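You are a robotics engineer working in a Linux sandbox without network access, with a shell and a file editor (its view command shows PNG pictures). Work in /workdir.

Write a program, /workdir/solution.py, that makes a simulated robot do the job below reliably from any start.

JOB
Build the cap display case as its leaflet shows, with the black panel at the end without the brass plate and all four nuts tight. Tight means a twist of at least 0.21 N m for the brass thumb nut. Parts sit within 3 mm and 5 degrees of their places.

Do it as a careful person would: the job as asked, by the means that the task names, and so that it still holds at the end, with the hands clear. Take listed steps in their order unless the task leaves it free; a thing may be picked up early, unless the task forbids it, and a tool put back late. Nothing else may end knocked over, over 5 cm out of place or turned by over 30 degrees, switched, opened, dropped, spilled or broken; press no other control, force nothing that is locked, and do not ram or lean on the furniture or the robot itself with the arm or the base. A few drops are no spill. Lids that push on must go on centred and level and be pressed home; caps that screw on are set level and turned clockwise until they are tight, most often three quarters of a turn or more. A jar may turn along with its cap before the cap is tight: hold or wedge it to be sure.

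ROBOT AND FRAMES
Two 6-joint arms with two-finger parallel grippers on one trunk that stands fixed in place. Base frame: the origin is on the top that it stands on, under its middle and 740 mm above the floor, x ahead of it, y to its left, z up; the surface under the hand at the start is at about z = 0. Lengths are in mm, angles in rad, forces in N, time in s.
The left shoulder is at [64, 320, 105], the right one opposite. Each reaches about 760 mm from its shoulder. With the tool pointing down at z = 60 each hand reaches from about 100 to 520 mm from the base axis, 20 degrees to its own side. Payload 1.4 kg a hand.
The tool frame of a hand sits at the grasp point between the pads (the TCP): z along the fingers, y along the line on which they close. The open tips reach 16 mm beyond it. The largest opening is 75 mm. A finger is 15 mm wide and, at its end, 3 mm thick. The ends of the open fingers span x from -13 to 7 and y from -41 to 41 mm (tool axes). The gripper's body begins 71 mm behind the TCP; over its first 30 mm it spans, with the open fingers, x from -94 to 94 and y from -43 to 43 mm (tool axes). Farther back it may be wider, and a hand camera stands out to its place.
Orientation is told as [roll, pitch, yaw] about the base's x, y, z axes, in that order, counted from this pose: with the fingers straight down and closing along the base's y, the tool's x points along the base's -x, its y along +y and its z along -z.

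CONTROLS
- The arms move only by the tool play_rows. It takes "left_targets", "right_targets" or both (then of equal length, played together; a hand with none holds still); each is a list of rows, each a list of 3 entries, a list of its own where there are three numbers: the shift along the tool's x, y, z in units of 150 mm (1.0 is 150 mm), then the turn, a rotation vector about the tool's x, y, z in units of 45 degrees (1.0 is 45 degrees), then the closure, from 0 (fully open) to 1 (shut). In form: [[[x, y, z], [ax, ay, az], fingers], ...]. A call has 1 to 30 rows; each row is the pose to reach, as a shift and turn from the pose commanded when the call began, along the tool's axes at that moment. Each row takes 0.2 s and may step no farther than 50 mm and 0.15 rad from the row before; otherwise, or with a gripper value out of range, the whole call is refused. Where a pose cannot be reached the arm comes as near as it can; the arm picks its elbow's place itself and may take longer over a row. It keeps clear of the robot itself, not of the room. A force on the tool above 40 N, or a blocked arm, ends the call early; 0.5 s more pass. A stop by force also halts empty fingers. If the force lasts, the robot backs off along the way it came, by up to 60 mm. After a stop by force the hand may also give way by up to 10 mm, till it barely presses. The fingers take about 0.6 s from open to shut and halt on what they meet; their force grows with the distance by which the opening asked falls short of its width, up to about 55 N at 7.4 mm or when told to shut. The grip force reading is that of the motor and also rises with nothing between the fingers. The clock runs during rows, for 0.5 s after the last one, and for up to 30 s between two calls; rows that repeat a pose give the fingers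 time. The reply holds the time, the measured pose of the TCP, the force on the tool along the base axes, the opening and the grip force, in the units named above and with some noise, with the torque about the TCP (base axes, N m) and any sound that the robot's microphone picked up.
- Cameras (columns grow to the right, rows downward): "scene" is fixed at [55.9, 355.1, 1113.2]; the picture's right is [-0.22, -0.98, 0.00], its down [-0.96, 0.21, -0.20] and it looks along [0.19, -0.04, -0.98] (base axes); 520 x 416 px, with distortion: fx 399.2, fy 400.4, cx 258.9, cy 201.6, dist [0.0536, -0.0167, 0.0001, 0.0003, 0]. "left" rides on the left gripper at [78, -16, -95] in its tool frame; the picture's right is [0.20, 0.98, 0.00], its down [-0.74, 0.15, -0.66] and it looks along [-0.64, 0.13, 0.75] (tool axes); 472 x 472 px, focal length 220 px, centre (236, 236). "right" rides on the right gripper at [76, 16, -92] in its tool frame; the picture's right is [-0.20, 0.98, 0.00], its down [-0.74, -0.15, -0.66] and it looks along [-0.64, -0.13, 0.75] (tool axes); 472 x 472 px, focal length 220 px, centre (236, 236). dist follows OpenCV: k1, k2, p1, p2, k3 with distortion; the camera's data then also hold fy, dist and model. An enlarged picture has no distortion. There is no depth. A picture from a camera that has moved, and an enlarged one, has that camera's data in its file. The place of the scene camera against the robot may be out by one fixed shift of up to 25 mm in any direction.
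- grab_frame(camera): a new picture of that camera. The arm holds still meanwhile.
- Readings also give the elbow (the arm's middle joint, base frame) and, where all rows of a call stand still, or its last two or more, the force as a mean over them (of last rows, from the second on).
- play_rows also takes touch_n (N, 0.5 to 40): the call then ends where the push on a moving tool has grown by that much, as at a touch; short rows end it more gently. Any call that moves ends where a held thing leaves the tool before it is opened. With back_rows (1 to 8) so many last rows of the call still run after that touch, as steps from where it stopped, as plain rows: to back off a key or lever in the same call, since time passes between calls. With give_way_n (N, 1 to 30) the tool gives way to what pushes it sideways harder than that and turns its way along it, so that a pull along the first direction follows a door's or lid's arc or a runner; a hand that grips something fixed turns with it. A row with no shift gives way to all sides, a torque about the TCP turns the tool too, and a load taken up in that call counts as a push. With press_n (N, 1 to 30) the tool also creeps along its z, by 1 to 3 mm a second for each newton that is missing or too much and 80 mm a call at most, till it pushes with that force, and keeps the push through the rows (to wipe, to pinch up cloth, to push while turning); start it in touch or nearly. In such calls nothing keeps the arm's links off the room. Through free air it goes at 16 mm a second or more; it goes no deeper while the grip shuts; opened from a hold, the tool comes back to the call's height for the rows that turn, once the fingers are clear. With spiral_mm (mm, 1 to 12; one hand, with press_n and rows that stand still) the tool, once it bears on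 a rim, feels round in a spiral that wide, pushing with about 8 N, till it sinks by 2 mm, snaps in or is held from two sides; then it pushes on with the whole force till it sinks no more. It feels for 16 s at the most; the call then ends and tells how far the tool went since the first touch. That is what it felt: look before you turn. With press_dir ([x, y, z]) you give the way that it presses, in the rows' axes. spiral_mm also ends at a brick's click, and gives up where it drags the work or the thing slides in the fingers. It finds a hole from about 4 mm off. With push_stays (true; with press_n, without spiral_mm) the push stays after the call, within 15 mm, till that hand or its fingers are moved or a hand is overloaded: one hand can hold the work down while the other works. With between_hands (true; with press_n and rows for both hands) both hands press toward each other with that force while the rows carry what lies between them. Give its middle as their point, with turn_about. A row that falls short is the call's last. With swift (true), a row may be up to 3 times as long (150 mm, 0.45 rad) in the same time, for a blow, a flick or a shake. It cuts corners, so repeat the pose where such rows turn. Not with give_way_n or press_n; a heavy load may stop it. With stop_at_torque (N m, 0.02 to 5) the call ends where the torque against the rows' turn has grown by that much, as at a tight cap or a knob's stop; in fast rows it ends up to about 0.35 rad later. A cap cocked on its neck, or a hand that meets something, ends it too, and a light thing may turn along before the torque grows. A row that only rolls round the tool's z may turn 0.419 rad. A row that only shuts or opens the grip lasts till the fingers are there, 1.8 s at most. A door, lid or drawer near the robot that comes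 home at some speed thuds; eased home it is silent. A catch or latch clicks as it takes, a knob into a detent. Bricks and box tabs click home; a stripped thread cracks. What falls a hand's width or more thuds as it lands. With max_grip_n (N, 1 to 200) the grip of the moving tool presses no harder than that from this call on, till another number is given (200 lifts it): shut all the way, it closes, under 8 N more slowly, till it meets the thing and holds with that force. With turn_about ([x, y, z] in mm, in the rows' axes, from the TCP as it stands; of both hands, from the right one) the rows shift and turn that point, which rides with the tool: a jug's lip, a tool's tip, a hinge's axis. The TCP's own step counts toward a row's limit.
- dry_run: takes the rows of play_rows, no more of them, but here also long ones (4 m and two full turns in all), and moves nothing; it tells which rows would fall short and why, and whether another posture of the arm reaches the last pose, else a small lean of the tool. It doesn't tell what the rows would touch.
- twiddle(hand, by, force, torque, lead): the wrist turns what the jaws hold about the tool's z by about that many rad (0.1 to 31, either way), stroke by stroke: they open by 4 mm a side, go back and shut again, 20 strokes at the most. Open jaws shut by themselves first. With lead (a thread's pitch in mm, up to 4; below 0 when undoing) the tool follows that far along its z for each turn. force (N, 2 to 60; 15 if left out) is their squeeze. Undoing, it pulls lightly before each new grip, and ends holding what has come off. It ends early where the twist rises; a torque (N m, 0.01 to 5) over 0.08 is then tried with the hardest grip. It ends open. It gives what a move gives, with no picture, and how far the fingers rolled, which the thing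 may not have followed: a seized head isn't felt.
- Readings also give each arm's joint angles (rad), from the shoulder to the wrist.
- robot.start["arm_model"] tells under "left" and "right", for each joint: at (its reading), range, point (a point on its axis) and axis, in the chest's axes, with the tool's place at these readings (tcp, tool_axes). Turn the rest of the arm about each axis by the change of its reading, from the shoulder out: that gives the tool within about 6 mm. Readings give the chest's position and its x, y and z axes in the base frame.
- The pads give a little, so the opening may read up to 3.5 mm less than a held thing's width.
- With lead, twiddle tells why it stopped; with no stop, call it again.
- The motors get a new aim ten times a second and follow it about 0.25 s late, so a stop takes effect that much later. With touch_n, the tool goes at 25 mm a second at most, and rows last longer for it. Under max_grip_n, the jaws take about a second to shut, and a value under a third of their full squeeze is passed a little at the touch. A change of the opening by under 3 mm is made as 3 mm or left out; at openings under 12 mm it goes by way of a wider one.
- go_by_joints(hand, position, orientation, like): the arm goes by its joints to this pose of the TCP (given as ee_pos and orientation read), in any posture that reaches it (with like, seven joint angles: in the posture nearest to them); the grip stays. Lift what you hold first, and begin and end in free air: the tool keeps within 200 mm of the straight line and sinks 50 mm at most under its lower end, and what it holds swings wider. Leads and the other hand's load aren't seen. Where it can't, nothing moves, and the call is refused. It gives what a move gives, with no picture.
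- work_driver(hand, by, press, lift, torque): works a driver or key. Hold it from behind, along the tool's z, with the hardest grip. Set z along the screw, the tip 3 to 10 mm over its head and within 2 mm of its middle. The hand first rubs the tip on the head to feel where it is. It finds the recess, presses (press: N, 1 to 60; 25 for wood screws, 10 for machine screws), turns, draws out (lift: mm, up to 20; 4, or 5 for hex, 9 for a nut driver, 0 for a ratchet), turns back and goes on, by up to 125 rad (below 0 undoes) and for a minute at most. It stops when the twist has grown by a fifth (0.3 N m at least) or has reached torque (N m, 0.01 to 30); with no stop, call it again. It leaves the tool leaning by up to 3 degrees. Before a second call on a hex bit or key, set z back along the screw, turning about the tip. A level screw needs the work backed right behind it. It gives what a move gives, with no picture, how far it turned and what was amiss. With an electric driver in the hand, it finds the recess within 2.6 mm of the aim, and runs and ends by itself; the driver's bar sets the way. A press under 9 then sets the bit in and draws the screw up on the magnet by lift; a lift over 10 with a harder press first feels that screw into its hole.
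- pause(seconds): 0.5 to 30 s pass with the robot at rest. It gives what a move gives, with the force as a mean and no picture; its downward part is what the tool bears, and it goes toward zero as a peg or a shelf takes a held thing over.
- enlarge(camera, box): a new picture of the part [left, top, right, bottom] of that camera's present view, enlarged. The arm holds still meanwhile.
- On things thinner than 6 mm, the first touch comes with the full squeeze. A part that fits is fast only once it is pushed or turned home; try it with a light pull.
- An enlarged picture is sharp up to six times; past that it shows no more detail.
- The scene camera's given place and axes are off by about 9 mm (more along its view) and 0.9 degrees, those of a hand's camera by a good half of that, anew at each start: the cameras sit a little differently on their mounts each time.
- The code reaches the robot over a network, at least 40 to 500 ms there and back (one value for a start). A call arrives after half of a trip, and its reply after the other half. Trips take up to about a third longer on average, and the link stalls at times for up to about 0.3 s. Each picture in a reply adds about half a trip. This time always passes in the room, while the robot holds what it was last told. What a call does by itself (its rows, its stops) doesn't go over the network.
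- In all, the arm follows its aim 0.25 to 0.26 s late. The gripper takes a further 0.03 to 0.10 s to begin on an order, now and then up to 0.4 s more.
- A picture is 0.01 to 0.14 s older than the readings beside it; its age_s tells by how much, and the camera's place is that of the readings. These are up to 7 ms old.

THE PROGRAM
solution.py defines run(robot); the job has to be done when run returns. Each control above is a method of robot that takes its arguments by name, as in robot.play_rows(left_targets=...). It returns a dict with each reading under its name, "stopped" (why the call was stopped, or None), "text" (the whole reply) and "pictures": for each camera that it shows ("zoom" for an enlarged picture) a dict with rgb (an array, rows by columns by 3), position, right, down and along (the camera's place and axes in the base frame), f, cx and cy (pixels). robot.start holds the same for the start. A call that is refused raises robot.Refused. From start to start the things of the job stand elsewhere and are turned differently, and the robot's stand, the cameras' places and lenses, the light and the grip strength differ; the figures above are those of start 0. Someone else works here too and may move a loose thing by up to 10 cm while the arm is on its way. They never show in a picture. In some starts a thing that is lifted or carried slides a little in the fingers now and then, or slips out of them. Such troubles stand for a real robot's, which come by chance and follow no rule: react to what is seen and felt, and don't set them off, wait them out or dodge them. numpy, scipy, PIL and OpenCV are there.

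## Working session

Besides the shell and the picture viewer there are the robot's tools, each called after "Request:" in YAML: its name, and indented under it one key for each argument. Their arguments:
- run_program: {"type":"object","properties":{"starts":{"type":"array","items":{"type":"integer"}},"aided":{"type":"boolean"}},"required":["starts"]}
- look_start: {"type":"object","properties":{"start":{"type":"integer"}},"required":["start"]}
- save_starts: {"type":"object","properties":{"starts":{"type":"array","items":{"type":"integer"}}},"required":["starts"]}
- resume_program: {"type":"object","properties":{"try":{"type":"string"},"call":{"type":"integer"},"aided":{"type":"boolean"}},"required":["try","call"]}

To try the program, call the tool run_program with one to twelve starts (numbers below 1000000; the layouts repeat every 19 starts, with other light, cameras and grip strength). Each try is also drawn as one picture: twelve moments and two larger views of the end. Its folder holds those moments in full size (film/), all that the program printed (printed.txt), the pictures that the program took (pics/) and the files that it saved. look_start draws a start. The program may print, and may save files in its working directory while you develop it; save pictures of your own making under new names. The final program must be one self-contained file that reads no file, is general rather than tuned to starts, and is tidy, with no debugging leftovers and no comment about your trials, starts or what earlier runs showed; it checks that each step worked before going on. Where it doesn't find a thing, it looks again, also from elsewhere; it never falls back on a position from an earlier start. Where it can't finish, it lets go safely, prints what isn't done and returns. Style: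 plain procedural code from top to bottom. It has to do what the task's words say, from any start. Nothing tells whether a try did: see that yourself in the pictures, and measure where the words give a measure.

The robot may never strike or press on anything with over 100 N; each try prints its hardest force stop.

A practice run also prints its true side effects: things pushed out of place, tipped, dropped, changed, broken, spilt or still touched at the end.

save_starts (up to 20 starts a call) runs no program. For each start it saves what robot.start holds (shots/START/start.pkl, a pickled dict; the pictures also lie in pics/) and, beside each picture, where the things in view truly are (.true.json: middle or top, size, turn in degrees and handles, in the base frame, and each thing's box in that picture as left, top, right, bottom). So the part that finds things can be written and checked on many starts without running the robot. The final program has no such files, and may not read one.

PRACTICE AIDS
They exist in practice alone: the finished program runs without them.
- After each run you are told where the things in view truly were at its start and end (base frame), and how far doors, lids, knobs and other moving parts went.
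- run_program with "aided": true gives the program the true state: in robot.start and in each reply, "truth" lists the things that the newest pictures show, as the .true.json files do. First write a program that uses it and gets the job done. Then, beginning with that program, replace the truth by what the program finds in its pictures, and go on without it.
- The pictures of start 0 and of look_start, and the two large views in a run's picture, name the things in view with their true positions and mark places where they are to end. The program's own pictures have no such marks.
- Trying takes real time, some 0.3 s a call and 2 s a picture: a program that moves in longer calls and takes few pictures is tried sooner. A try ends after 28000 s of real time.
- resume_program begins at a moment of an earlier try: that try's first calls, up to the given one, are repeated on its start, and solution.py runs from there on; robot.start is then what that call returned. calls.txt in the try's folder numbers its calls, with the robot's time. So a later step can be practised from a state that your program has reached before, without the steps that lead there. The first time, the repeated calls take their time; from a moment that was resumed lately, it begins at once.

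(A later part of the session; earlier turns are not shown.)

```bash
cd /workdir; cat src/p1* src/p2*
```

```text
"""Builds the cap display case.  Lengths are in mm, angles in rad, poses are 4 x 4 matrices."""
import itertools

import cv2
import numpy as np
from scipy import ndimage
from scipy.spatial.transform import Rotation


class Trouble(Exception):
    """A step did not work."""


# ---------------------------------------------------------------- poses

DEG = np.pi / 180


def rot(vector):
    return cv2.Rodrigues(np.array(vector, float))[0]


def rotvec(R):
    return Rotation.from_matrix(R).as_rotvec()


def rx(angle):
    return rot([angle, 0, 0])


def ry(angle):
    return rot([0, angle, 0])


def rz(angle):
    return rot([0, 0, angle])


def pose(R=np.eye(3), place=(0, 0, 0)):
    T = np.eye(4)
    T[:3, :3], T[:3, 3] = R, place
    return T


def shift(x, y, z):
    return pose(place=(x, y, z))


def up(height):
    return shift(0, 0, height)


def flat(x, y, yaw=0.0, z=0.0):
    return pose(rz(yaw), (x, y, z))


def nudge(six):
    return pose(rot(six[:3]), six[3:6])


def six_of(T):
    return np.r_[rotvec(T[:3, :3]), T[:3, 3]]


def inv(T):
    return pose(T[:3, :3].T, -T[:3, :3].T @ T[:3, 3])


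def apply(T, points):
    return np.asarray(points, float) @ T[:3, :3].T + T[:3, 3]


def between(A, B, part):
    turn = rot(part * rotvec(A[:3, :3].T @ B[:3, :3]))
    return pose(A[:3, :3] @ turn, A[:3, 3] + part * (B[:3, 3] - A[:3, 3]))


def yaw_of(T):
    return np.arctan2(T[1, 0] - T[0, 1], T[0, 0] + T[1, 1])


def wrap(angle, period=2 * np.pi):
    return (angle + period / 2) % period - period / 2


def norm(vectors):
    return np.linalg.norm(vectors, axis=-1)


def corners(xs, ys, zs):
    return np.array(list(itertools.product(xs, ys, zs)), float)


# ---------------------------------------------------------------- the arms' geometry

DOWN = np.diag([-1.0, 1.0, -1.0])
SIDE = {'left': 1.0, 'right': -1.0}
LOW = np.array([-2.58, -1.535, 0.55, -1.535, -1.535, -2.059])
HIGH = np.array([2.58, 2.059, 3.054, 1.535, 1.535, 2.059])
UPPER, FORE, FORE_BEND = 264.0, np.hypot(245.0, 60.0), np.arctan2(60.0, 245.0)
WRIST_TO_TCP = pose(DOWN, (-44, 0, -166.3))
PADS = np.array([-3.0, 0.0, 8.0])


def shoulder(hand):
    return np.array([60.0, 300.0 * SIDE[hand], 105.0])


def forward(hand, q):
    """The tool's pose at the joint angles: base yaw, shoulder, elbow, wrist pitch, wrist yaw, roll."""
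    T = pose(rz(q[0]), shoulder(hand)) @ pose(ry(q[1]), (20, 0, 0))
    T = T @ pose(ry(q[2] - np.pi / 2), (0, 0, UPPER)) @ pose(ry(q[3] - np.pi / 2), (245, 0, 60))
    return T @ pose(rx(q[4]) @ rz(q[5]), (0, 0, -74)) @ WRIST_TO_TCP


def inverse(hand, T):
    """The joint angles for a pose of the tool; not numbers where the arm is too short."""
    wrist = apply(T, WRIST_TO_TCP[:3, 3]) - shoulder(hand)
    yaw = np.arctan2(wrist[1], wrist[0])
    R = rz(-yaw) @ T[:3, :3] @ DOWN
    pitch, swing, roll = np.arctan2(R[0, 2], R[2, 2]), -np.arcsin(R[1, 2]), np.arctan2(R[1, 0], R[1, 1])
    out, up = np.hypot(*wrist[:2]) - 20 + 74 * np.sin(pitch), wrist[2] + 74 * np.cos(pitch)
    span = np.hypot(out, up)
    if not UPPER - FORE < span < UPPER + FORE:
        return np.full(6, np.nan)
    lean = np.arctan2(out, up) - np.arccos((UPPER ** 2 + span ** 2 - FORE ** 2) / (2 * UPPER * span))
    elbow = np.pi - np.arccos((UPPER ** 2 + FORE ** 2 - span ** 2) / (2 * UPPER * FORE)) + FORE_BEND
    return np.array([yaw, lean, elbow, pitch - lean - elbow + np.pi, swing, roll])


def pointing(place, tilt, heading, roll=0.0):
    """A pose of the tool whose fingers lean from straight down by tilt toward heading."""
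    return pose(rz(heading) @ ry(-tilt) @ rz(roll) @ DOWN, place)


def hand_parts(width):
    """Two fingers and their carriage as corner points in the tool's frame."""
    parts = []
    for side in (-1, 1):
        inner = side * width / 2
        parts.append(np.vstack([corners((-13, 7), (inner, inner + side * 3.5), (16,)),
                                corners((-90, 8), (inner, inner + side * 12), (-55,)),
                                corners((-62, 6), (inner + side * 23,), (-44, -55))]))
    return parts + [corners((-95, 8), (-50, 50), (-55, -110))]


def camera_box(hand):
    return corners((72, 98), (-6 * SIDE[hand], -29 * SIDE[hand]), (-89, -116))


def self_clearance(hand, q):
    """How far the hand stays from its own upper arm, the other arm's column, the mast and the stand's foot."""
    outline = np.vstack([[(88, -17 * SIDE[hand], -112), (45, -10 * SIDE[hand], -118)],
                         corners((-85, 0), (-56, 0, 56), (-60,)), corners((-3,), (-37, 37), (10, -25))])
    points = apply(forward(hand, q), outline)
    root, way = shoulder(hand) + rz(q[0]) @ [20, 0, 0], rz(q[0]) @ ry(q[1]) @ [0, 0, 1]
    upper_arm = norm(points - root - np.clip((points - root) @ way, 0, UPPER)[:, None] * way) - 61
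    column, mast = norm(points[:, :2] - shoulder(hand)[:2] * [1, -1]) - 76, norm(points[:, :2] - [25, 0]) - 42
    beyond = abs(points) - [110, 416, 70]
    foot = norm(np.maximum(beyond, 0)) + np.minimum(beyond.max(1), 0) - 2
    return np.min([upper_arm, column, mast, foot])


# ---------------------------------------------------------------- moving

FRICTION = np.array([6.0, 8.0, 7.5, 6.0, 5.5, 5.5]) / 1000
STIFFNESS = np.array([80.0, 80.0, 80.0, 10.0, 10.0, 10.0]) * 1000
BACKLASH = 0.0023
ABOVE_ALL = 178.0


def read_pose(reply, hand):
    R = Rotation.from_euler('xyz', reply[hand + '_orientation']).as_matrix() @ DOWN
    return pose(R, reply[hand + '_ee_pos'])


def camera_pose(picture):
    axes = np.array([picture['right'], picture['down'], picture['along']]).T
    return pose(Rotation.from_matrix(axes).as_matrix(), picture['position'])


def new_arm(robot, hand):
    """An arm's state.  'fault' holds the errors of its stand (6), joints (6) and camera mount (6)."""
    tool = read_pose(robot.start, hand)
    q = inverse(hand, tool)
    return dict(robot=robot, hand=hand, lens=inv(tool) @ camera_pose(robot.start['pictures'][hand]),
                fault=np.zeros(18), sent=tool, q=q, aim=q, way=np.zeros(6), bias=np.zeros(6),
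                grip=0.0, width=robot.start[hand + '_gripper_width'], thing=None, whim=0.0,
                dice=np.random.default_rng(1))


def sag(q):
    """How far the gears yield to the arm's weight, by their spring and their backlash."""
    fore, pitch = q[1] + q[2] - np.pi / 2, q[1] + q[2] + q[3] - np.pi
    wrist, swing = -1.8 * np.sin(pitch), -0.66 * np.sin(q[4]) * np.cos(pitch)
    elbow = wrist + 5.4 * np.cos(fore) + 1.5 * np.sin(fore)
    lean = elbow + 8.9 * np.sin(q[1])
    return np.array([0, 0.62 * lean + 4.6 * (np.tanh((lean + 0.5) / 0.4) - 1), 1.1 * elbow, 3.6 * wrist,
                     8.4 * swing + 1.55 * np.tanh(swing / 0.03), 0]) / 1000


def tool_at(arm, q, fault=None):
    """Where the tool truly is at these joint readings."""
    fault = arm['fault'] if fault is None else fault
    return nudge(fault[:6]) @ forward(arm['hand'], q + fault[6:12] + sag(q))


def lens_at(arm, q, fault=None):
    fault = arm['fault'] if fault is None else fault
    return tool_at(arm, q, fault) @ arm['lens'] @ nudge(fault[12:])


def joints_for(arm, T):
    q = inverse(arm['hand'], inv(nudge(arm['fault'][:6])) @ T) - arm['fault'][6:12]
    return q - sag(q - sag(q - sag(q)))


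def tool_now(arm):
    return tool_at(arm, arm['q'])


def tool_aim(arm):
    return tool_at(arm, arm['aim'])


def joint_ends(arm):
    """The lowest and highest readings of the joints: an end is met by the reading or by the true angle."""
    errors = arm['fault'][6:12]
    return LOW + np.maximum(0.02 - errors, 0), HIGH - np.maximum(0.02 + errors, 0)


def leeway(arm, T):
    """The least angle left to any joint's end at this pose; negative where it can't be taken."""
    q = joints_for(arm, T)
    if np.isnan(q[0]):
        return -1.0
    low, high = joint_ends(arm)
    return min((q - low).min(), (high - q).min(), self_clearance(arm['hand'], q) / 150)


def hand_points(arm):
    """The corners of the hand and of what it holds, which may hang a little low, in the tool's frame."""
    load = [apply(arm['held'] @ up(z), arm['thing']['kind']['box']) for z in (0, -12) if arm['thing']]
    return np.vstack(hand_parts(arm['width']) + [camera_box(arm['hand'])] + load)


def take_reading(arm, tool):
    """Keeps the joint angles; the base joint's link follows its motor with backlash."""
    q = inverse(arm['hand'], tool)
    q[0] = np.clip(arm['q'][0], q[0] - BACKLASH, q[0] + BACKLASH)
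    arm['q'] = q


def take_reply(arm, reply):
    hand = arm['hand']
    take_reading(arm, read_pose(reply, hand))
    arm['width'] = reply[hand + '_gripper_width']
    arm['force'], arm['torque'] = np.array(reply[hand + '_ft_force']), np.array(reply[hand + '_wrist_torque'])


def restart_command(arm):
    """Sets the commanded pose anew to where the arm is, so that later rows count from a known pose."""
    hand = arm['hand']
    T = forward(hand, np.clip(arm['q'], LOW, HIGH))
    angles = Rotation.from_matrix(T[:3, :3] @ DOWN).as_euler('xyz')
    try:
        take_reply(arm, arm['robot'].go_by_joints(hand=hand, position=T[:3, 3].tolist(), orientation=angles.tolist()))
    except arm['robot'].Refused:
        pass
    arm['sent'], arm['aim'], arm['way'], arm['bias'] = T, arm['q'], np.zeros(6), np.zeros(6)


def give(arm, q, point, force):
    """How far the soft joints have to be led for this point of the tool to push with force."""
    here = apply(forward(arm['hand'], q), point)
    slopes = [(apply(forward(arm['hand'], q + 1e-4 * change), point) - here) / 1e-4 for change in np.eye(6)]
    return np.array(slopes) @ force / STIFFNESS


def play(arm, path, push=0.0, **options):
    """Plays joint angles, a row each, leading every joint by its friction and by push."""
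    hand, poses, sent, (low, high) = arm['hand'], [], arm['sent'], joint_ends(arm)
    for q in path:
        if np.isnan(q[0]):
            raise Trouble('a pose is out of reach')
        arm['way'] = np.clip(arm['way'] + (q - arm['aim']) / 0.003, -1, 1)
        arm['aim'] = q
        lead = arm['bias'] + arm['way'] * FRICTION + push
        goal = forward(hand, np.clip(q + lead, low - 0.025, high + 0.025))
        step = six_of(inv(sent) @ goal)
        count = int(max(norm(step[:3]) / 0.145, norm(step[3:]) / 48)) + 1
        poses += [between(sent, goal, (k + 1) / count) for k in range(count)]
        sent = goal
    for first in range(0, len(poses), 30):
        steps = [six_of(inv(arm['sent']) @ T) for T in poses[first:first + 30]]
        rows = [[(s[3:] / 150).tolist(), (s[:3] / (np.pi / 4)).tolist(), arm['grip']] for s in steps]
        reply = arm['robot'].play_rows(**{hand + '_targets': rows}, **options)
        arm['sent'] = poses[first + len(rows) - 1]
        take_reply(arm, reply)
        if reply['stopped'] or any('out of reach' in key for key in reply):
            restart_command(arm)
            if reply['stopped']:
                raise Trouble(f"the arm was {reply['stopped']}")
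            if norm((tool_now(arm) - tool_at(arm, path[-1]))[:3, 3]) > 25:
                raise Trouble('a pose is out of reach')
            return


def eased(count):
    return (1 - np.cos(np.pi * np.arange(1, count + 1) / count)) / 2


def glide(arm, goal, step=15.0, rest=0):
    """Moves the tool along a straight line."""
    start = tool_aim(arm)
    change = six_of(inv(start) @ goal)
    count = int(1.5 * max(norm(change[3:]), 300 * norm(change[:3])) / step) + 1
    path = [joints_for(arm, between(start, goal, part)) for part in eased(count)]
    play(arm, path + path[-1:] * rest)


def raised(arm, q, floor):
    """The joint angles with the shoulder leant back, then the elbow opened, till hand and load are above floor."""
    q, points = q.copy(), hand_points(arm)
    while apply(tool_at(arm, q), points)[:, 2].min() < floor and q[2] > LOW[2]:
        q[1 if q[1] > -0.8 else 2] -= 0.01
    return q


def drawn_in(arm, q, reach=290.0):
    """Joint angles that hold the tool as q does, but no farther out than reach."""
    T = tool_at(arm, q)
    out = T[:2, 3] - shoulder(arm['hand'])[:2]
    for radius in np.arange(reach, norm(out), 20.0):
        nearer = shift(*(out * (radius / norm(out) - 1)), 0) @ T
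        if leeway(arm, nearer) > 0.02:
            return joints_for(arm, nearer)
    return q


def travel(arm, goal, step=40.0, rest=0, floor=ABOVE_ALL):
    """Goes by the joints to the joint angles goal, over everything on the table and drawn in while it swings."""
    stops = [arm['aim'], raised(arm, arm['aim'], floor), raised(arm, goal, floor), goal]
    if abs(goal[0] - arm['aim'][0]) > 0.3:
        stops[2:2] = [drawn_in(arm, stops[1]), drawn_in(arm, stops[2])]
    path = []
    for k, (start, end) in enumerate(zip(stops, stops[1:])):
        if abs(end - start).max() > 1e-6:
            count = int(1.3 * norm((end - start) * [400, 400, 350, 300, 250, 250]) / step) + 1
            leg = [start + part * (end - start) for part in eased(count)]
            path += [raised(arm, q, floor) for q in leg] if 0 < k < len(stops) - 2 else leg
    play(arm, path + [goal] * rest)


def straight_above(arm, T):
    """The pose over T at which the hand and its load clear everything, or as near to that as the arm gets."""
    points = hand_points(arm)
    while apply(T, points)[:, 2].min() < ABOVE_ALL and leeway(arm, up(4) @ T) > 0.01:
        T = up(4) @ T
    return T


def rise(arm):
    here = tool_aim(arm)
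    above = straight_above(arm, here)
    if above is not here:
        glide(arm, above)


def go_to(arm, goal):
    """Rises, crosses over everything on the table and comes straight down to goal."""
    points = hand_points(arm)
    if norm((apply(tool_aim(arm), points) - apply(goal, points))[:, :2]).max() > 8:
        rise(arm)
        start, end = tool_aim(arm), straight_above(arm, goal)
        line = [between(start, end, part) for part in np.linspace(0, 1, 20)]
        if all(leeway(arm, T) > 0 and apply(T, points)[:, 2].min() > ABOVE_ALL - 2 for T in line):
            glide(arm, end, 25)
        else:
            travel(arm, joints_for(arm, end), 25 if arm['thing'] else 40)
    glide(arm, goal, 12, rest=1)


def trim(arm, gain=0.7):
    """After a move: leads each joint from now on by what it has fallen short of its aim."""
    arm['bias'] = arm['bias'] + gain * (arm['aim'] - arm['q'])


def settle(arm, goal, near=1.0, points=PADS[None]):
    """Brings the tool to goal in free air, till these points of it are that near to their places sideways."""
    if abs(joints_for(arm, goal) - arm['aim']).max() > 1e-6:
        glide(arm, goal, 5, rest=1)
    bias = arm['bias']
    for k in range(14):
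        miss = apply(tool_now(arm), points) - apply(goal, points)
        if DEV.get('talk'): log('settle', k, miss, 'aim', arm['aim'].round(3) * 1000, 'off', (arm['q'] - arm['aim']) * 1000, 'bias', arm['bias'] * 1000, arm['force'], arm['torque'])  # dev
        if norm(miss * [1, 1, 0.35]).max() < near * (1 + k / 20):
            break
        if norm(miss).max() > (8 if k > 3 else 30):
            log('MISS', k, miss)
            arm['bias'] = bias
            raise Trouble('something is in the way')
        lead = 0.8 * (arm['aim'] - arm['q'])
        way = np.clip(arm['way'] + lead / FRICTION, -1, 1) if k else arm['way']
        arm['bias'], arm['way'] = arm['bias'] + lead - (way - arm['way']) * FRICTION, way
        play(arm, [arm['aim']] * 2)
    DEV['settle'].append((near, k, norm(miss * [1, 1, 0.35]).max()))


def relax(arm):
    """Takes the lead off the joints, so that the hand neither pushes nor pulls."""
    bias = arm['bias']
    for part in (0.6, 0.3, 0) if abs(bias).max() > 0.04 else (0,):
        arm['aim'], arm['bias'], arm['way'] = arm['q'], part * bias, np.zeros(6)
        play(arm, [arm['aim']] * 2)


def set_grip(arm, width, force=200):
    """Opens the fingers to width, or shuts them with force for a width of 0."""
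    arm['grip'] = 1.0 if width == 0 else float(np.clip(1 - width / 75.5, 0, 1))
    play(arm, [arm['aim']] * 2, max_grip_n=force)
```

```bash
cd /workdir; cat src/p3* src/p4* src/p5*
```

```text
# ---------------------------------------------------------------- pictures and edges

def project(picture, points):
    """Array coordinates of points that are given in the camera's frame."""
    depth = np.maximum(points[..., 2:], 1.0)
    return picture['f'] * points[..., :2] / depth + [picture['cx'] - 0.5, picture['cy'] - 0.5]


def hand_shadow(arm, picture):
    """Marks the pixels of the whole picture that the hand itself covers."""
    mask = np.zeros(picture['rgb'].shape[:2], np.uint8)
    for part in hand_parts(arm['width'])[:2]:
        spots = project(picture, apply(inv(arm['lens'] @ nudge(arm['fault'][12:])), part))
        cv2.fillConvexPoly(mask, cv2.convexHull(spots.astype(np.int32)), 1)
    mask[340:, 40:-40] = 1
    return cv2.dilate(mask, np.ones((9, 9) if arm['fault'].any() else (27, 27))) > 0


def new_shot(arm, pictures):
    take_reading(arm, camera_pose(pictures[0]) @ inv(arm['lens']))
    return dict(pictures=pictures, q=arm['q'], eye=lens_at(arm, arm['q']), hidden=hand_shadow(arm, pictures[0]))


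def shoot(arm, close_ups=()):
    """Takes a picture, and an enlarged one round each set of points in close_ups."""
    robot, hand = arm['robot'], arm['hand']
    whole = robot.grab_frame(camera=hand)['pictures'][hand]
    shot = new_shot(arm, [whole])
    size = whole['rgb'].shape[0]
    for points in close_ups:
        seen = apply(inv(shot['eye']), points)
        spots = np.clip(project(whole, seen), 0, size)
        half = int(np.clip(np.ptp(spots, axis=0).max() / 2 + 12, size / 10, size / 3))
        u, v = np.clip((spots.min(0) + spots.max(0)) / 2, half, size - half).astype(int).tolist()
        if in_sight(shot, seen).any():
            box = [u - half, v - half, u + half, v + half]
            shot['pictures'].append(robot.enlarge(camera=hand, box=box)['pictures']['zoom'])
    return shot


def in_sight(shot, seen, picture=None):
    """Which points, given in the camera's frame, lie in the picture and are not behind the hand."""
    picture, last = picture or shot['pictures'][0], np.array(shot['hidden'].shape[::-1]) - 1
    spots = project(picture, seen)
    u, v = np.moveaxis(np.clip(project(shot['pictures'][0], seen), 0, last).astype(int), -1, 0)
    return (seen[..., 2] > 20) & ((spots > 3) & (spots < last - 3)).all(-1) & ~shot['hidden'][v, u]


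def chain(points, closed=True):
    points = np.array(points, float)
    return list(zip(points, np.roll(points, -1, 0)))[:None if closed else -1]


def rectangle(half_x, half_y, z, middle=(0, 0)):
    return chain([(middle[0] + x * half_x, middle[1] + y * half_y, z) for x, y in ((1, 1), (-1, 1), (-1, -1), (1, -1))])


def dots(lines, gap):
    """Points along the lines, with the lines' directions."""
    points, ways = [np.zeros((0, 3))], [np.zeros((0, 3))]
    for start, end in lines:
        count = int(np.clip(norm(end - start) / gap, 2, 40))
        points.append(start + np.linspace(0.5, count - 0.5, count)[:, None] / count * (end - start))
        ways.append(np.tile(end - start, (count, 1)))
    return np.vstack(points), np.vstack(ways)


def shape(lines=(), gap=3.0, turned=(), solids=()):
    """A thing's edges: straight lines; bodies turned about z, as (x, y, outline of radius and height,
    whether its creases show); and boxes (lowest and highest corner) that hide what is behind them."""
    return dict(straight=dots(lines, gap), turned=list(turned), solids=np.array(solids, float).reshape(-1, 2, 3))


def turned_edges(x, y, outline, creases, eye):
    """The rims and the silhouette of a turned body, seen from eye."""
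    outline, eye = np.array(outline, float), eye - [x, y, 0]
    far, bearing = norm(eye[:2]), np.arctan2(eye[1], eye[0])
    radius, z = outline[:-1].T
    rise, spread = np.diff(outline[:, 1]), np.diff(outline[:, 0])
    limit = np.clip((radius + spread * (eye[2] - z) / np.maximum(rise, 1e-6)) / far, -1, 1)
    facing = np.arccos(limit)
    lines, points, ways = [], [], []
    for k in np.flatnonzero((abs(limit) < 1) & (rise > 2)):
        for angle in (bearing - facing[k], bearing + facing[k]):
            lines.append([np.array([x + r * np.cos(angle), y + r * np.sin(angle), h]) for r, h in outline[k:k + 2]])
    for k in range(1, len(facing)):
        r, h = outline[k]
        angles = np.linspace(-np.pi, np.pi, int(np.clip(4 * r, 16, 120)), endpoint=False) + 0.01
        below, above = abs(angles) < facing[k - 1], abs(angles) < facing[k]
        angles = bearing + angles[(below | above) if creases else (below ^ above)]
        points.append(np.c_[x + r * np.cos(angles), y + r * np.sin(angles), np.full(len(angles), h)])
        ways.append(np.c_[-np.sin(angles), np.cos(angles), 0 * angles])
    sides = dots(lines, min(radius.max() / 3, 3.0))
    return np.vstack(points + [sides[0]]), np.vstack(ways + [sides[1]])


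def visible_edges(model, eye):
    parts = [model['straight']] + [turned_edges(*body, eye) for body in model['turned']]
    points, ways = (np.vstack(part) for part in zip(*parts))
    rays = (eye - points)[:, None, None]
    cuts = (model['solids'] + [[0.3], [-0.3]] - points[:, None, None]) / np.where(abs(rays) < 1e-9, 1e-9, rays)
    enter, leave = cuts.min(2).max(2), cuts.max(2).min(2)
    free = ~((enter < leave) & (leave > 0) & (enter < 1)).any(1)
    return points[free], ways[free]


def find_edges(picture, seen, ways, reach):
    """Looks across each expected edge, reach pixels far.  Gives the planes through the camera in which
    the edges were found, scaled to pixels, and how clearly each was found (0 to 1)."""
    spots = project(picture, seen)
    along = ways[:, :2] - seen[:, :2] / seen[:, 2:] * ways[:, 2:]
    along /= norm(along)[:, None] + 1e-9
    across = np.c_[-along[:, 1], along[:, 0]]
    steps = np.arange(-np.ceil(reach.max()) - 2, np.ceil(reach.max()) + 2.1, 0.5)
    image, profile = picture['rgb'].astype(np.float32), 0
    for k in (-1.5, -0.5, 0.5, 1.5):
        grid = (spots[:, None] + steps[:, None] * across[:, None] + k * along[:, None]).astype(np.float32)
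        profile = profile + cv2.remap(image, grid, None, cv2.INTER_LINEAR, borderMode=cv2.BORDER_REPLICATE)
    profile /= profile.mean((1, 2), keepdims=True) / 2 + 2 * image.mean() + 20
    slope = ndimage.gaussian_filter1d(profile, 1.4, axis=1, order=1, mode='nearest')
    contrast = norm(slope @ np.array([[2 / 3, 6, 0], [2 / 3, -6, 4], [2 / 3, 0, -4]], np.float32))
    inner = contrast[:, 1:-1]
    peaks = (inner >= contrast[:, :-2]) & (inner > contrast[:, 2:]) & (abs(steps[1:-1]) < reach[:, None] + 0.5)
    score = peaks * np.minimum(inner, 0.15) * np.exp(-0.7 * (steps[1:-1] / reach[:, None]) ** 2)
    best, each = score.argmax(1) + 1, np.arange(len(seen))
    before, top, after = (contrast[each, best + k] for k in (-1, 0, 1))
    offset = steps[best] + np.clip(0.25 * (before - after) / np.minimum(before - 2 * top + after, -1e-9), -0.25, 0.25)
    found = seen[:, :2] / seen[:, 2:] * picture['f'] + offset[:, None] * across
    planes = np.c_[across * picture['f'], -(across * found).sum(1)]
    return planes, np.clip((top - 0.02) / 0.04, 0, 1) * (score.max(1) > 0)


def match_edges(shots, model, T, reach):
    """For each edge point of the model at T: the point, its plane in the world, mm per pixel, clearness."""
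    rows = [np.zeros((0, 9))]
    for shot in shots:
        to_camera = inv(shot['eye']) @ T
        points, ways = visible_edges(model, inv(to_camera)[:3, 3])
        seen = apply(to_camera, points)
        for picture in shot['pictures']:
            grain = np.maximum(seen[:, 2], 1) / picture['f']
            use = in_sight(shot, seen, picture) & (reach / grain < (90 if picture is shot['pictures'][0] else 45))
            if use.any():
                planes, clear = find_edges(picture, seen[use], ways[use] @ to_camera[:3, :3].T,
                                           np.maximum(reach / grain[use], 2.0))
                normals = planes @ shot['eye'][:3, :3].T / picture['f']
                rows.append(np.c_[points[use], normals, normals @ shot['eye'][:3, 3], grain[use], clear])
    return np.vstack(rows)


def fit(shots, model, guess, doubt, reaches, start=None):
    """Fits a thing's pose to its edges.  doubt is how far the guess may be out (turns and shifts in the
    thing's frame).  Gives the pose, the share of edge points that agree and the information matrix."""
    T, prior = guess if start is None else start, np.diag(1 / np.square(doubt))
    for reach in reaches:
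        rows = match_edges(shots, model, T, reach)
        points, normals, (level, grain, clear) = rows[:, :3], rows[:, 3:6], rows[:, 6:].T
        noise = np.hypot(0.45 * grain, 0.2 if len(shots) == 1 else 0.45)
        for width in (reach / 2, reach / 4, reach / 6, reach / 6):
            miss = (apply(T, points) * normals).sum(1) - level
            local = normals @ T[:3, :3]
            slopes = np.c_[np.cross(points, local), local]
            scale = np.maximum(noise, width)
            weight = 0.15 * clear / (scale ** 2 + miss ** 2)
            information = slopes.T @ (slopes * weight[:, None])
            pull = slopes.T @ (weight * miss) + prior @ six_of(inv(guess) @ T)
            T = T @ nudge(-np.linalg.solve(information + prior, pull))
    agree = (clear * (abs(miss) < 1.6 * noise)).sum() / (len(miss) + 10)
    return T, agree, information


def best_fit(shots, kind, guess, doubt, reaches):
    """The best of the fits that start from each of the kind's changes in turn, and its agreement."""
    T, agree, _ = fit(shots, kind['shape'], guess, doubt, reaches)
    for changes in kind['changes']:
        fits = [(*fit(shots, kind['shape'], guess @ change, doubt, reaches[-4:], T @ change)[:2], guess @ change)
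                for change in changes]
        best = max(fits, key=lambda result: result[1])
        if best[1] > agree + 0.02:
            T, agree, guess = best
    return T, agree


def top_view(shots, tint, places):
    """A colour measure at a grid of places, averaged over the shots, and where it is known."""
    total, weights = 0, 1e-12
    for shot in shots:
        picture, seen = shot['pictures'][0], apply(inv(shot['eye']), places)
        image = np.log(cv2.GaussianBlur(picture['rgb'].astype(np.float32), (0, 0), 0.7) + 4) @ np.float32(tint)
        weight = in_sight(shot, seen) * np.maximum(shot['eye'][2, 3] - places[..., 2], 0) / norm(seen) ** 2
        total = total + weight * cv2.remap(image, project(picture, seen).astype(np.float32), None, cv2.INTER_LINEAR)
        weights = weights + weight
    return total / weights, weights > 1e-9


def pattern_view(shots, kind, places):
    """How the kind's colour stands out at a grid of places."""
    view, known = top_view(shots, kind['tint'], places)
    return np.float32(np.clip(view - (np.median(view[known]) if known.any() else 0), *kind['span']) * known)


def pattern_grid(kind):
    half = int(kind['size'] / kind['step'])
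    return np.mgrid[-half:half + 1, -half:half + 1] * kind['step']


def pattern_score(shots, kind, T):
    """How well the kind's pattern shows at a pose."""
    u, v = pattern_grid(kind)
    view = pattern_view(shots, kind, apply(T, np.dstack([u, v, 0 * u + kind['height'] - kind['rests']])))
    return min((kernel * view).sum() for kernel in kind['pattern'](u, v))


def likely_places(shots, kind, area, levels, count):
    """The level poses where the kind's pattern shows best, the best first.  An area is x from, x to, y from,
    y to and the most likely yaw; the levels tell how much higher than at first the thing may stand there."""
    step, (u, v), found = kind['step'], pattern_grid(kind), []
    xs, ys = (np.arange(low - u.max(), high + u.max() + step, step) for low, high in (area[:2], area[2:4]))
    turns, half = area[4] + kind['turns'], len(u) // 2
    patterns = [kind['pattern'](u * np.cos(a) + v * np.sin(a), v * np.cos(a) - u * np.sin(a)) for a in turns]
    for level in levels:
        view = pattern_view(shots, kind, np.dstack(np.broadcast_arrays(xs[:, None], ys, kind['height'] + level)))
        scores = np.array([np.min([cv2.matchTemplate(view, np.float32(kernel), cv2.TM_CCORR) for kernel in kernels], 0)
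                           for kernels in patterns])
        best, turn_of = scores.max(0), turns[scores.argmax(0)]
        i, j = np.indices(best.shape)
        for _ in range(count):
            a, b = np.unravel_index(best.argmax(), best.shape)
            found.append((best[a, b], flat(xs[a + half], ys[b + half], turn_of[a, b], kind['rests'] + level)))
            best[np.hypot(i - a, j - b) * step < kind['apart']] = -9
    return [T for score, T in sorted(found, key=lambda place: -place[0]) if score > kind['least']]


# ---------------------------------------------------------------- the kit

PLINTH_TOP, POST_TOP, ROD_TOP, PEG_OFFSET = 24.0, 144.0, 158.0, 35.0
POST_HEIGHT, PANEL_HEIGHT, LID_THICK, NUT_HEIGHT, THREAD_TURNS = 128.0, 119.0, 3.2, 14.0, 6.3
NUT_SEAT = POST_TOP + LID_THICK
RODS = [(146.0, -98.0), (146.0, 98.0), (-146.0, -98.0), (-146.0, 98.0)]


def plinth_shape():
    lines = rectangle(164, 116, PLINTH_TOP) + rectangle(164, 116, 2.5)
    for rod in RODS:
        lines += rectangle(11.5, 11.5, PLINTH_TOP, rod)
    rods = [(*rod, [(2.6, 30), (2.6, 144), (2.9, 146), (2.9, 155)], False) for rod in RODS]
    return shape(lines, 4.0, rods, [[(-164, -116, -5), (164, 116, PLINTH_TOP)]])


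def post_shape(gap):
    """The frame of a post, as of a panel, is at the middle of its top."""
    side = np.array([(11, -11, 0), (11, -2.3, 0), (6, -2.3, 0), (6, 2.3, 0), (11, 2.3, 0)])
    top = np.vstack([side @ rz(k * np.pi / 2).T for k in range(4)])
    outer, drop = top[abs(top).max(1) > 10], np.array([0, 0, POST_HEIGHT])
    lines = chain(top) + [(p, p - drop) for p in outer]
    lines += [(a - drop, b - drop) for a, b in chain(outer) if norm(a - b) > 6]
    return shape(lines, gap, [(0, 0, [(4.5, 0), (3.5, 0), (0, 0)], True)], [[(-11, -11, -POST_HEIGHT), (11, 11, 0)]])


def joined(base, part, place):
    """A shape with the straight edges and the boxes of another added at place."""
    (points, ways), (more_points, more_ways) = base['straight'], part['straight']
    return dict(base, straight=(np.vstack([points, more_points + place]), np.vstack([ways, more_ways])),
                solids=np.vstack([base['solids'], part['solids'] + place]))


def frame_shape():
    """The dark border of the lid."""
    bars = [[(x - 4.7, -114, 0), (x + 4.7, 114, LID_THICK)] for x in (-157.1, 157.1)]
    bars += [[(-161.8, y - 4.7, 0), (161.8, y + 4.7, LID_THICK)] for y in (-109.3, 109.3)]
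    return shape(rectangle(161.8, 114, LID_THICK) + rectangle(152.3, 104.5, LID_THICK), 4.0, solids=bars)


def panel_shape(length):
    lines = rectangle(length / 2, 1.55, 0) + rectangle(length / 2, 1.55, -PANEL_HEIGHT)
    lines += [(p, p - [0, 0, PANEL_HEIGHT]) for p in corners((-length / 2, length / 2), (-1.55, 1.55), (0,))]
    return shape(lines, 3.0, solids=[[(-length / 2, -1.55, -PANEL_HEIGHT), (length / 2, 1.55, 0)]])


def block_shape():
    dome = [(0, 0), (66.2, 0)] + [(66.2 * np.cos(a), 8 + 56.4 * np.sin(a)) for a in np.linspace(0, 1.35, 14)]
    return shape(turned=[(0, 0, dome, False), (0, 0, [(10.1, 66), (10.1, 81.6), (0, 81.6)], True)])


def lid_shape():
    lines = rectangle(161.8, 114, LID_THICK) + rectangle(161.8, 114, 0.2) + rectangle(152.3, 104.5, LID_THICK)
    knob = (0, 0, [(0, 19), (13.3, 19), (13.3, 27.5), (0, 27.5)], False)
    return shape(lines, 4.0, [knob], [[(-161.8, -114, -3), (161.8, 114, LID_THICK)]])


def nut_shape():
    return shape(turned=[(0, 0, [(0, 3.9), (13.7, 3.9), (13.7, NUT_HEIGHT), (3.1, NUT_HEIGHT), (0, NUT_HEIGHT)], True)])


def even(zone):
    return zone / max(zone.sum(), 1)


def ring(x, y, inner, outer):
    return even((np.hypot(x, y) >= inner) & (np.hypot(x, y) < outer))


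def band(x, y, half_x, half_y, inner, outer):
    beyond = np.maximum(abs(x) - half_x, abs(y) - half_y)
    return even((beyond >= inner) & (beyond < outer))


def plinth_pattern(x, y):
    return [band(x, y, 164, 116, -25, 0) - band(x, y, 164, 116, 0, 25)]


def lid_pattern(x, y):
    return [band(x, y, 162, 114, -9, 0) - (band(x, y, 162, 114, 2, 10) + band(x, y, 162, 114, -20, -11)) / 2]


def nut_pattern(x, y):
    return [ring(x, y, 0, 13) - ring(x, y, 17, 26)]


def block_pattern(x, y):
    return [ring(x, y, 0, 60) - 0.4 * ring(x, y, 70, 95)]


def post_pattern(x, y):
    top = even((np.maximum(abs(x), abs(y)) < 10.5) & (np.minimum(abs(x), abs(y)) > 3.3))
    return [top - 0.6 * ring(x, y, 0, 3.2) - 0.4 * band(x, y, 0, 0, 12, 17)]


def panel_pattern(length):
    def pattern(x, y):
        line, beside = abs(y) < 1.6, (abs(y) > 3.5) & (abs(y) < 8)

        def stripe(start, end):
            part = (x > start) & (x < end)
            return even(line & part) - even(beside & part)
        end = length / 2
        return [stripe(0, end) / 2 + stripe(end - 25, end) / 2 - stripe(end, end + 20) * 0.7,
                stripe(-end, 0) / 2 + stripe(-end, 25 - end) / 2 - stripe(-end - 20, -end) * 0.7]
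    return pattern


def grasps(spots, tilts, headings):
    """Poses of the tool in a thing's frame, with the middle of the pads at each of the spots."""
    return [pointing(spot, tilt * DEG, heading * DEG) @ shift(*-PADS)
            for spot in spots for tilt in tilts for heading in headings]


def nut_grasp(tilt, heading):
    return pointing((0, 0, 11 + tilt / DEG / 10), tilt, heading) @ shift(*-PADS)


def panel_kind(name, length, dark):
    half = length / 2
    leans = [pose(rx(angle * DEG)) for angle in (-6, -4, -2, 2, 4, 6)]
    sways = [up(-PANEL_HEIGHT) @ pose(rx(angle * DEG)) @ up(PANEL_HEIGHT) for angle in (-5, -2.5, 2.5, 5)]
    shifts = [shift(x, 0, 0) for x in range(-40, 41, 5) if x]
    return dict(name=name, shape=panel_shape(length), box=corners((-half, 0, half), (-2, 2), (-PANEL_HEIGHT, 0)),
                tops=corners(np.linspace(-half, half, 24), (0,), (0,)), dark=dark,
                pattern=panel_pattern(length), tint=(-2, 0 if dark else 2, 0.7), span=(-1, 1.5), height=127.0,
                size=half + 22, step=1.5, turns=np.arange(-20, 20.1, 1) * DEG, least=0.05, apart=25,
                plain=0.3, rests=127.0, levels=(0, 16), border=-50, sure=0.58, lean=(0.06, 0.003),
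                changes=[leans + sways, shifts] * 2, sways=sways,
                width=3.1, opening=24, fold=2, weight=length / 230,
                grasps=grasps(corners((-40, -20, 0, 20, 40), (0,), (-16, -26)), range(24, 57, 4), (0, 180)))


# A kind of part is described by:
#   shape, box, tops       its edges, the corners round it, and its highest points
#   pattern ... apart      how it shows from above (see likely_places), and the score that is plain proof
#   rests, levels, border  its height at first, how much higher it may come to stand, and the y beyond which
#                          the left hand looks for it
#   sure, lean, changes    the agreement that proves a fit, how far it may lean, and further starts for a fit
#   sways                  how it may have tipped over in its slot
#   width ... grasps       how it is held, with the order of its symmetry about z
LATTICE = [shift(*step) for step in corners((-2.5, 0, 2.5), (-2.5, 0, 2.5), (0,)) if step.any()]
PLINTH = dict(name='plinth', shape=plinth_shape(), box=corners((-164, 0, 164), (-116, 116), (PLINTH_TOP, 90)),
              tops=np.array([(*rod, ROD_TOP) for rod in RODS]),
              pattern=plinth_pattern, tint=(1, -1.55, 0.55), span=(-0.15, 0.2), height=15.0,
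              size=230, step=4, turns=np.arange(-36, 37, 2) * DEG, least=0.03, apart=50,
              rests=0.0, levels=(0,), border=-50, sure=0.45, lean=(0.002, 0.002), changes=[LATTICE])
LID = dict(name='lid', shape=lid_shape(), box=corners((-162, 0, 162), (-114, 114), (0, 20)),
           tops=corners((-9, 9), (-9, 9), (27.5,)),
           pattern=lid_pattern, tint=(-0.6, -0.4, 0), span=(-0.3, 1), height=3.0,
           size=215, step=3, turns=np.arange(-40, 41, 1.5) * DEG, least=0.1, apart=30,
           rests=0.0, levels=(0, POST_TOP, ROD_TOP), border=200, sure=0.52, lean=(0.002, 0.002), changes=[],
           width=26.6, opening=50, fold=2, weight=5.0, grasps=grasps([(0, 0, 22)], range(0, 46, 5), range(0, 360, 15)))
NUT = dict(name='nut', shape=nut_shape(), box=corners((-14, 14), (-14, 14), (0, NUT_HEIGHT)),
           tops=corners((-9, 9), (-9, 9), (NUT_HEIGHT,)),
           pattern=nut_pattern, tint=(0, 1, -1), span=(-0.1, 0.8), height=9.0,
           size=28, step=2, turns=np.zeros(1), least=0.15, apart=24,
           rests=0.0, levels=(0, NUT_SEAT, PLINTH_TOP), border=200, sure=0.55, lean=(0.002, 0.002),
           changes=[[up(3), up(6)]], width=27.2, opening=42, fold=24, weight=0.6,
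           grasps=[nut_grasp(tilt * DEG, heading * DEG) for tilt in range(0, 41, 5) for heading in range(0, 360, 15)])
BLOCK = dict(name='cap block', shape=block_shape(), box=corners((-66, 66), (-66, 66), (0, 82)),
             tops=np.vstack([corners((-7, 7), (-7, 7), (82,)), corners((-35, 35), (-35, 35), (46,))]),
             pattern=block_pattern, tint=(1, -0.2, -0.8), span=(-0.3, 0.8), height=28.0,
             size=98, step=4, turns=np.zeros(1), least=0.02, apart=40,
             rests=0.0, levels=(0, PLINTH_TOP), border=-50, sure=0.46, lean=(0.002, 0.002), changes=[],
             width=20.2, opening=44, fold=24, weight=1.5,
             grasps=grasps([(0, 0, 78)], range(10, 61, 5), range(0, 360, 15)))
POST = dict(name='post', shape=post_shape(0.7), box=corners((-11, 11), (-11, 11), (-POST_HEIGHT, 0)),
            tops=corners((-11, 0, 11), (-11, 0, 11), (0,)),
            pattern=post_pattern, tint=(0, 0, 1), span=(-1.5, 1), height=140.0,
            size=25, step=1.25, turns=np.arange(-45, 45, 7.5) * DEG, least=0.15, apart=25, plain=0.7,
            rests=140.0, levels=(0, -12, 12), border=-50, sure=0.5, lean=(0.01, 0.01), changes=[],
            width=22.0, opening=42, fold=4, weight=0.8,
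            grasps=grasps([(0, 0, -20), (0, 0, -32), (0, 0, -44)], range(24, 57, 3), range(0, 360, 90)))
SHORT = panel_kind('short panel', 182.0, False)
BLACK = panel_kind('black panel', 182.0, True)
LONG = panel_kind('long panel', 278.0, False)


# ---------------------------------------------------------------- calibrating

def plinth_outline(shot, guess):
    """A picture that shows nothing but the plinth's red-brown patch, and the edges that bound it."""
    picture, eye = shot['pictures'][0], inv(guess)[:3, 3]
    redness = np.log(cv2.GaussianBlur(picture['rgb'].astype(np.float32), (0, 0), 1.6) + 4) @ np.float32(PLINTH['tint'])
    inside = apply(guess, corners(np.linspace(-150, 150, 21), np.linspace(-105, 105, 15), (PLINTH_TOP,)))
    u, v = project(picture, inside[in_sight(shot, inside)]).astype(int).T
    grey = np.full(redness.shape, 20.0)
    if len(u):
        red = redness > np.percentile(redness[v, u], 75) - 0.095
        patches = ndimage.label(ndimage.binary_opening(red & ~shot['hidden'], np.ones((5, 5))))[0]
        chosen = 1 + np.bincount(patches[v, u], minlength=2)[1:].argmax()
        grey += 100 * ndimage.binary_fill_holes(patches == chosen)
    lines = [(a, b) if np.cross(b - a, eye - a)[2] > 0 else (a * [1, 1, 0.1], b * [1, 1, 0.1])
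             for a, b in rectangle(164, 116, PLINTH_TOP)]
    return [dict(picture, rgb=np.dstack([grey] * 3))], shape(lines, 5.0)


def sighting(shot, guess, reach):
    """The plinth's pose in the camera's frame from one shot: its inverse, the matrix that weighs a miss
    against it, and the share of edge points that agree."""
    pictures, model = plinth_outline(shot, guess) if reach > 8 else (shot['pictures'], PLINTH['shape'])
    view = dict(shot, eye=np.eye(4), pictures=pictures)
    T, agree, information = fit([view], model, guess, [0.1] * 3 + [30] * 3, (reach, reach * 0.6))
    lever = np.block([[np.eye(3), np.zeros((3, 3))], [np.cross(np.eye(3), inv(T)[:3, 3]), np.eye(3)]])
    wobble = lever @ np.diag([1e-6] * 3 + [0.16] * 3) @ lever.T * (reach / 2) ** 2
    spread = np.linalg.inv(information + np.diag([1.0] * 3 + [1e-5] * 3)) + wobble
    return inv(T), np.linalg.inv(np.linalg.cholesky((spread + spread.T) / 2)), agree


def calibrate(arm, shots, case):
    """Finds the errors of the arm's stand, joints and camera mount from pictures of the plinth.
    Gives the plinth's pose as this arm sees it, or None where the pictures don't agree with each other."""
    values = np.zeros(21)
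    doubt = np.r_[0.02, 0.02, 1e-5, 1e-3, 1e-3, 8, 1e-5, [0.04] * 5, [0.01] * 3, 5, 5, 9, 100, 100, 0.2]

    def plinth_seen(x, shot):
        return inv(lens_at(arm, shot['q'], x[:18])) @ case @ flat(*x[18:])

    def misses(x):
        pairs = zip(shots, sightings)
        return np.concatenate([root @ six_of(back @ plinth_seen(x, shot)) for shot, (back, root, _) in pairs])

    for reach in (80, 60, 45, 30, 20, 14, 9, 7, 5, 3.5, 2, 2):
        sightings = [sighting(shot, plinth_seen(values, shot), reach) for shot in shots]
        miss = misses(values)
        slopes = np.array([misses(values + 1e-3 * change) - miss for change in np.diag(doubt)]).T / 1e-3
        weight, step = np.ones(len(miss)), None
        for _ in range(8):
            pull = slopes.T @ (weight * miss) + values / doubt
            step = -np.linalg.solve(slopes.T * weight @ slopes + np.eye(21), pull)
            weight = 1 / (1 + ((miss + slopes @ step) / 2) ** 2)
        values = values + step * doubt
    DEV['cal'] = (np.median([s[2] for s in sightings]), np.median(abs(misses(values))))
    if np.median([agree for _, _, agree in sightings]) < 0.7 or np.median(abs(misses(values))) > 1.2:
        return None
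    arm['fault'] = values[:18]
    return case @ flat(*values[18:])
```

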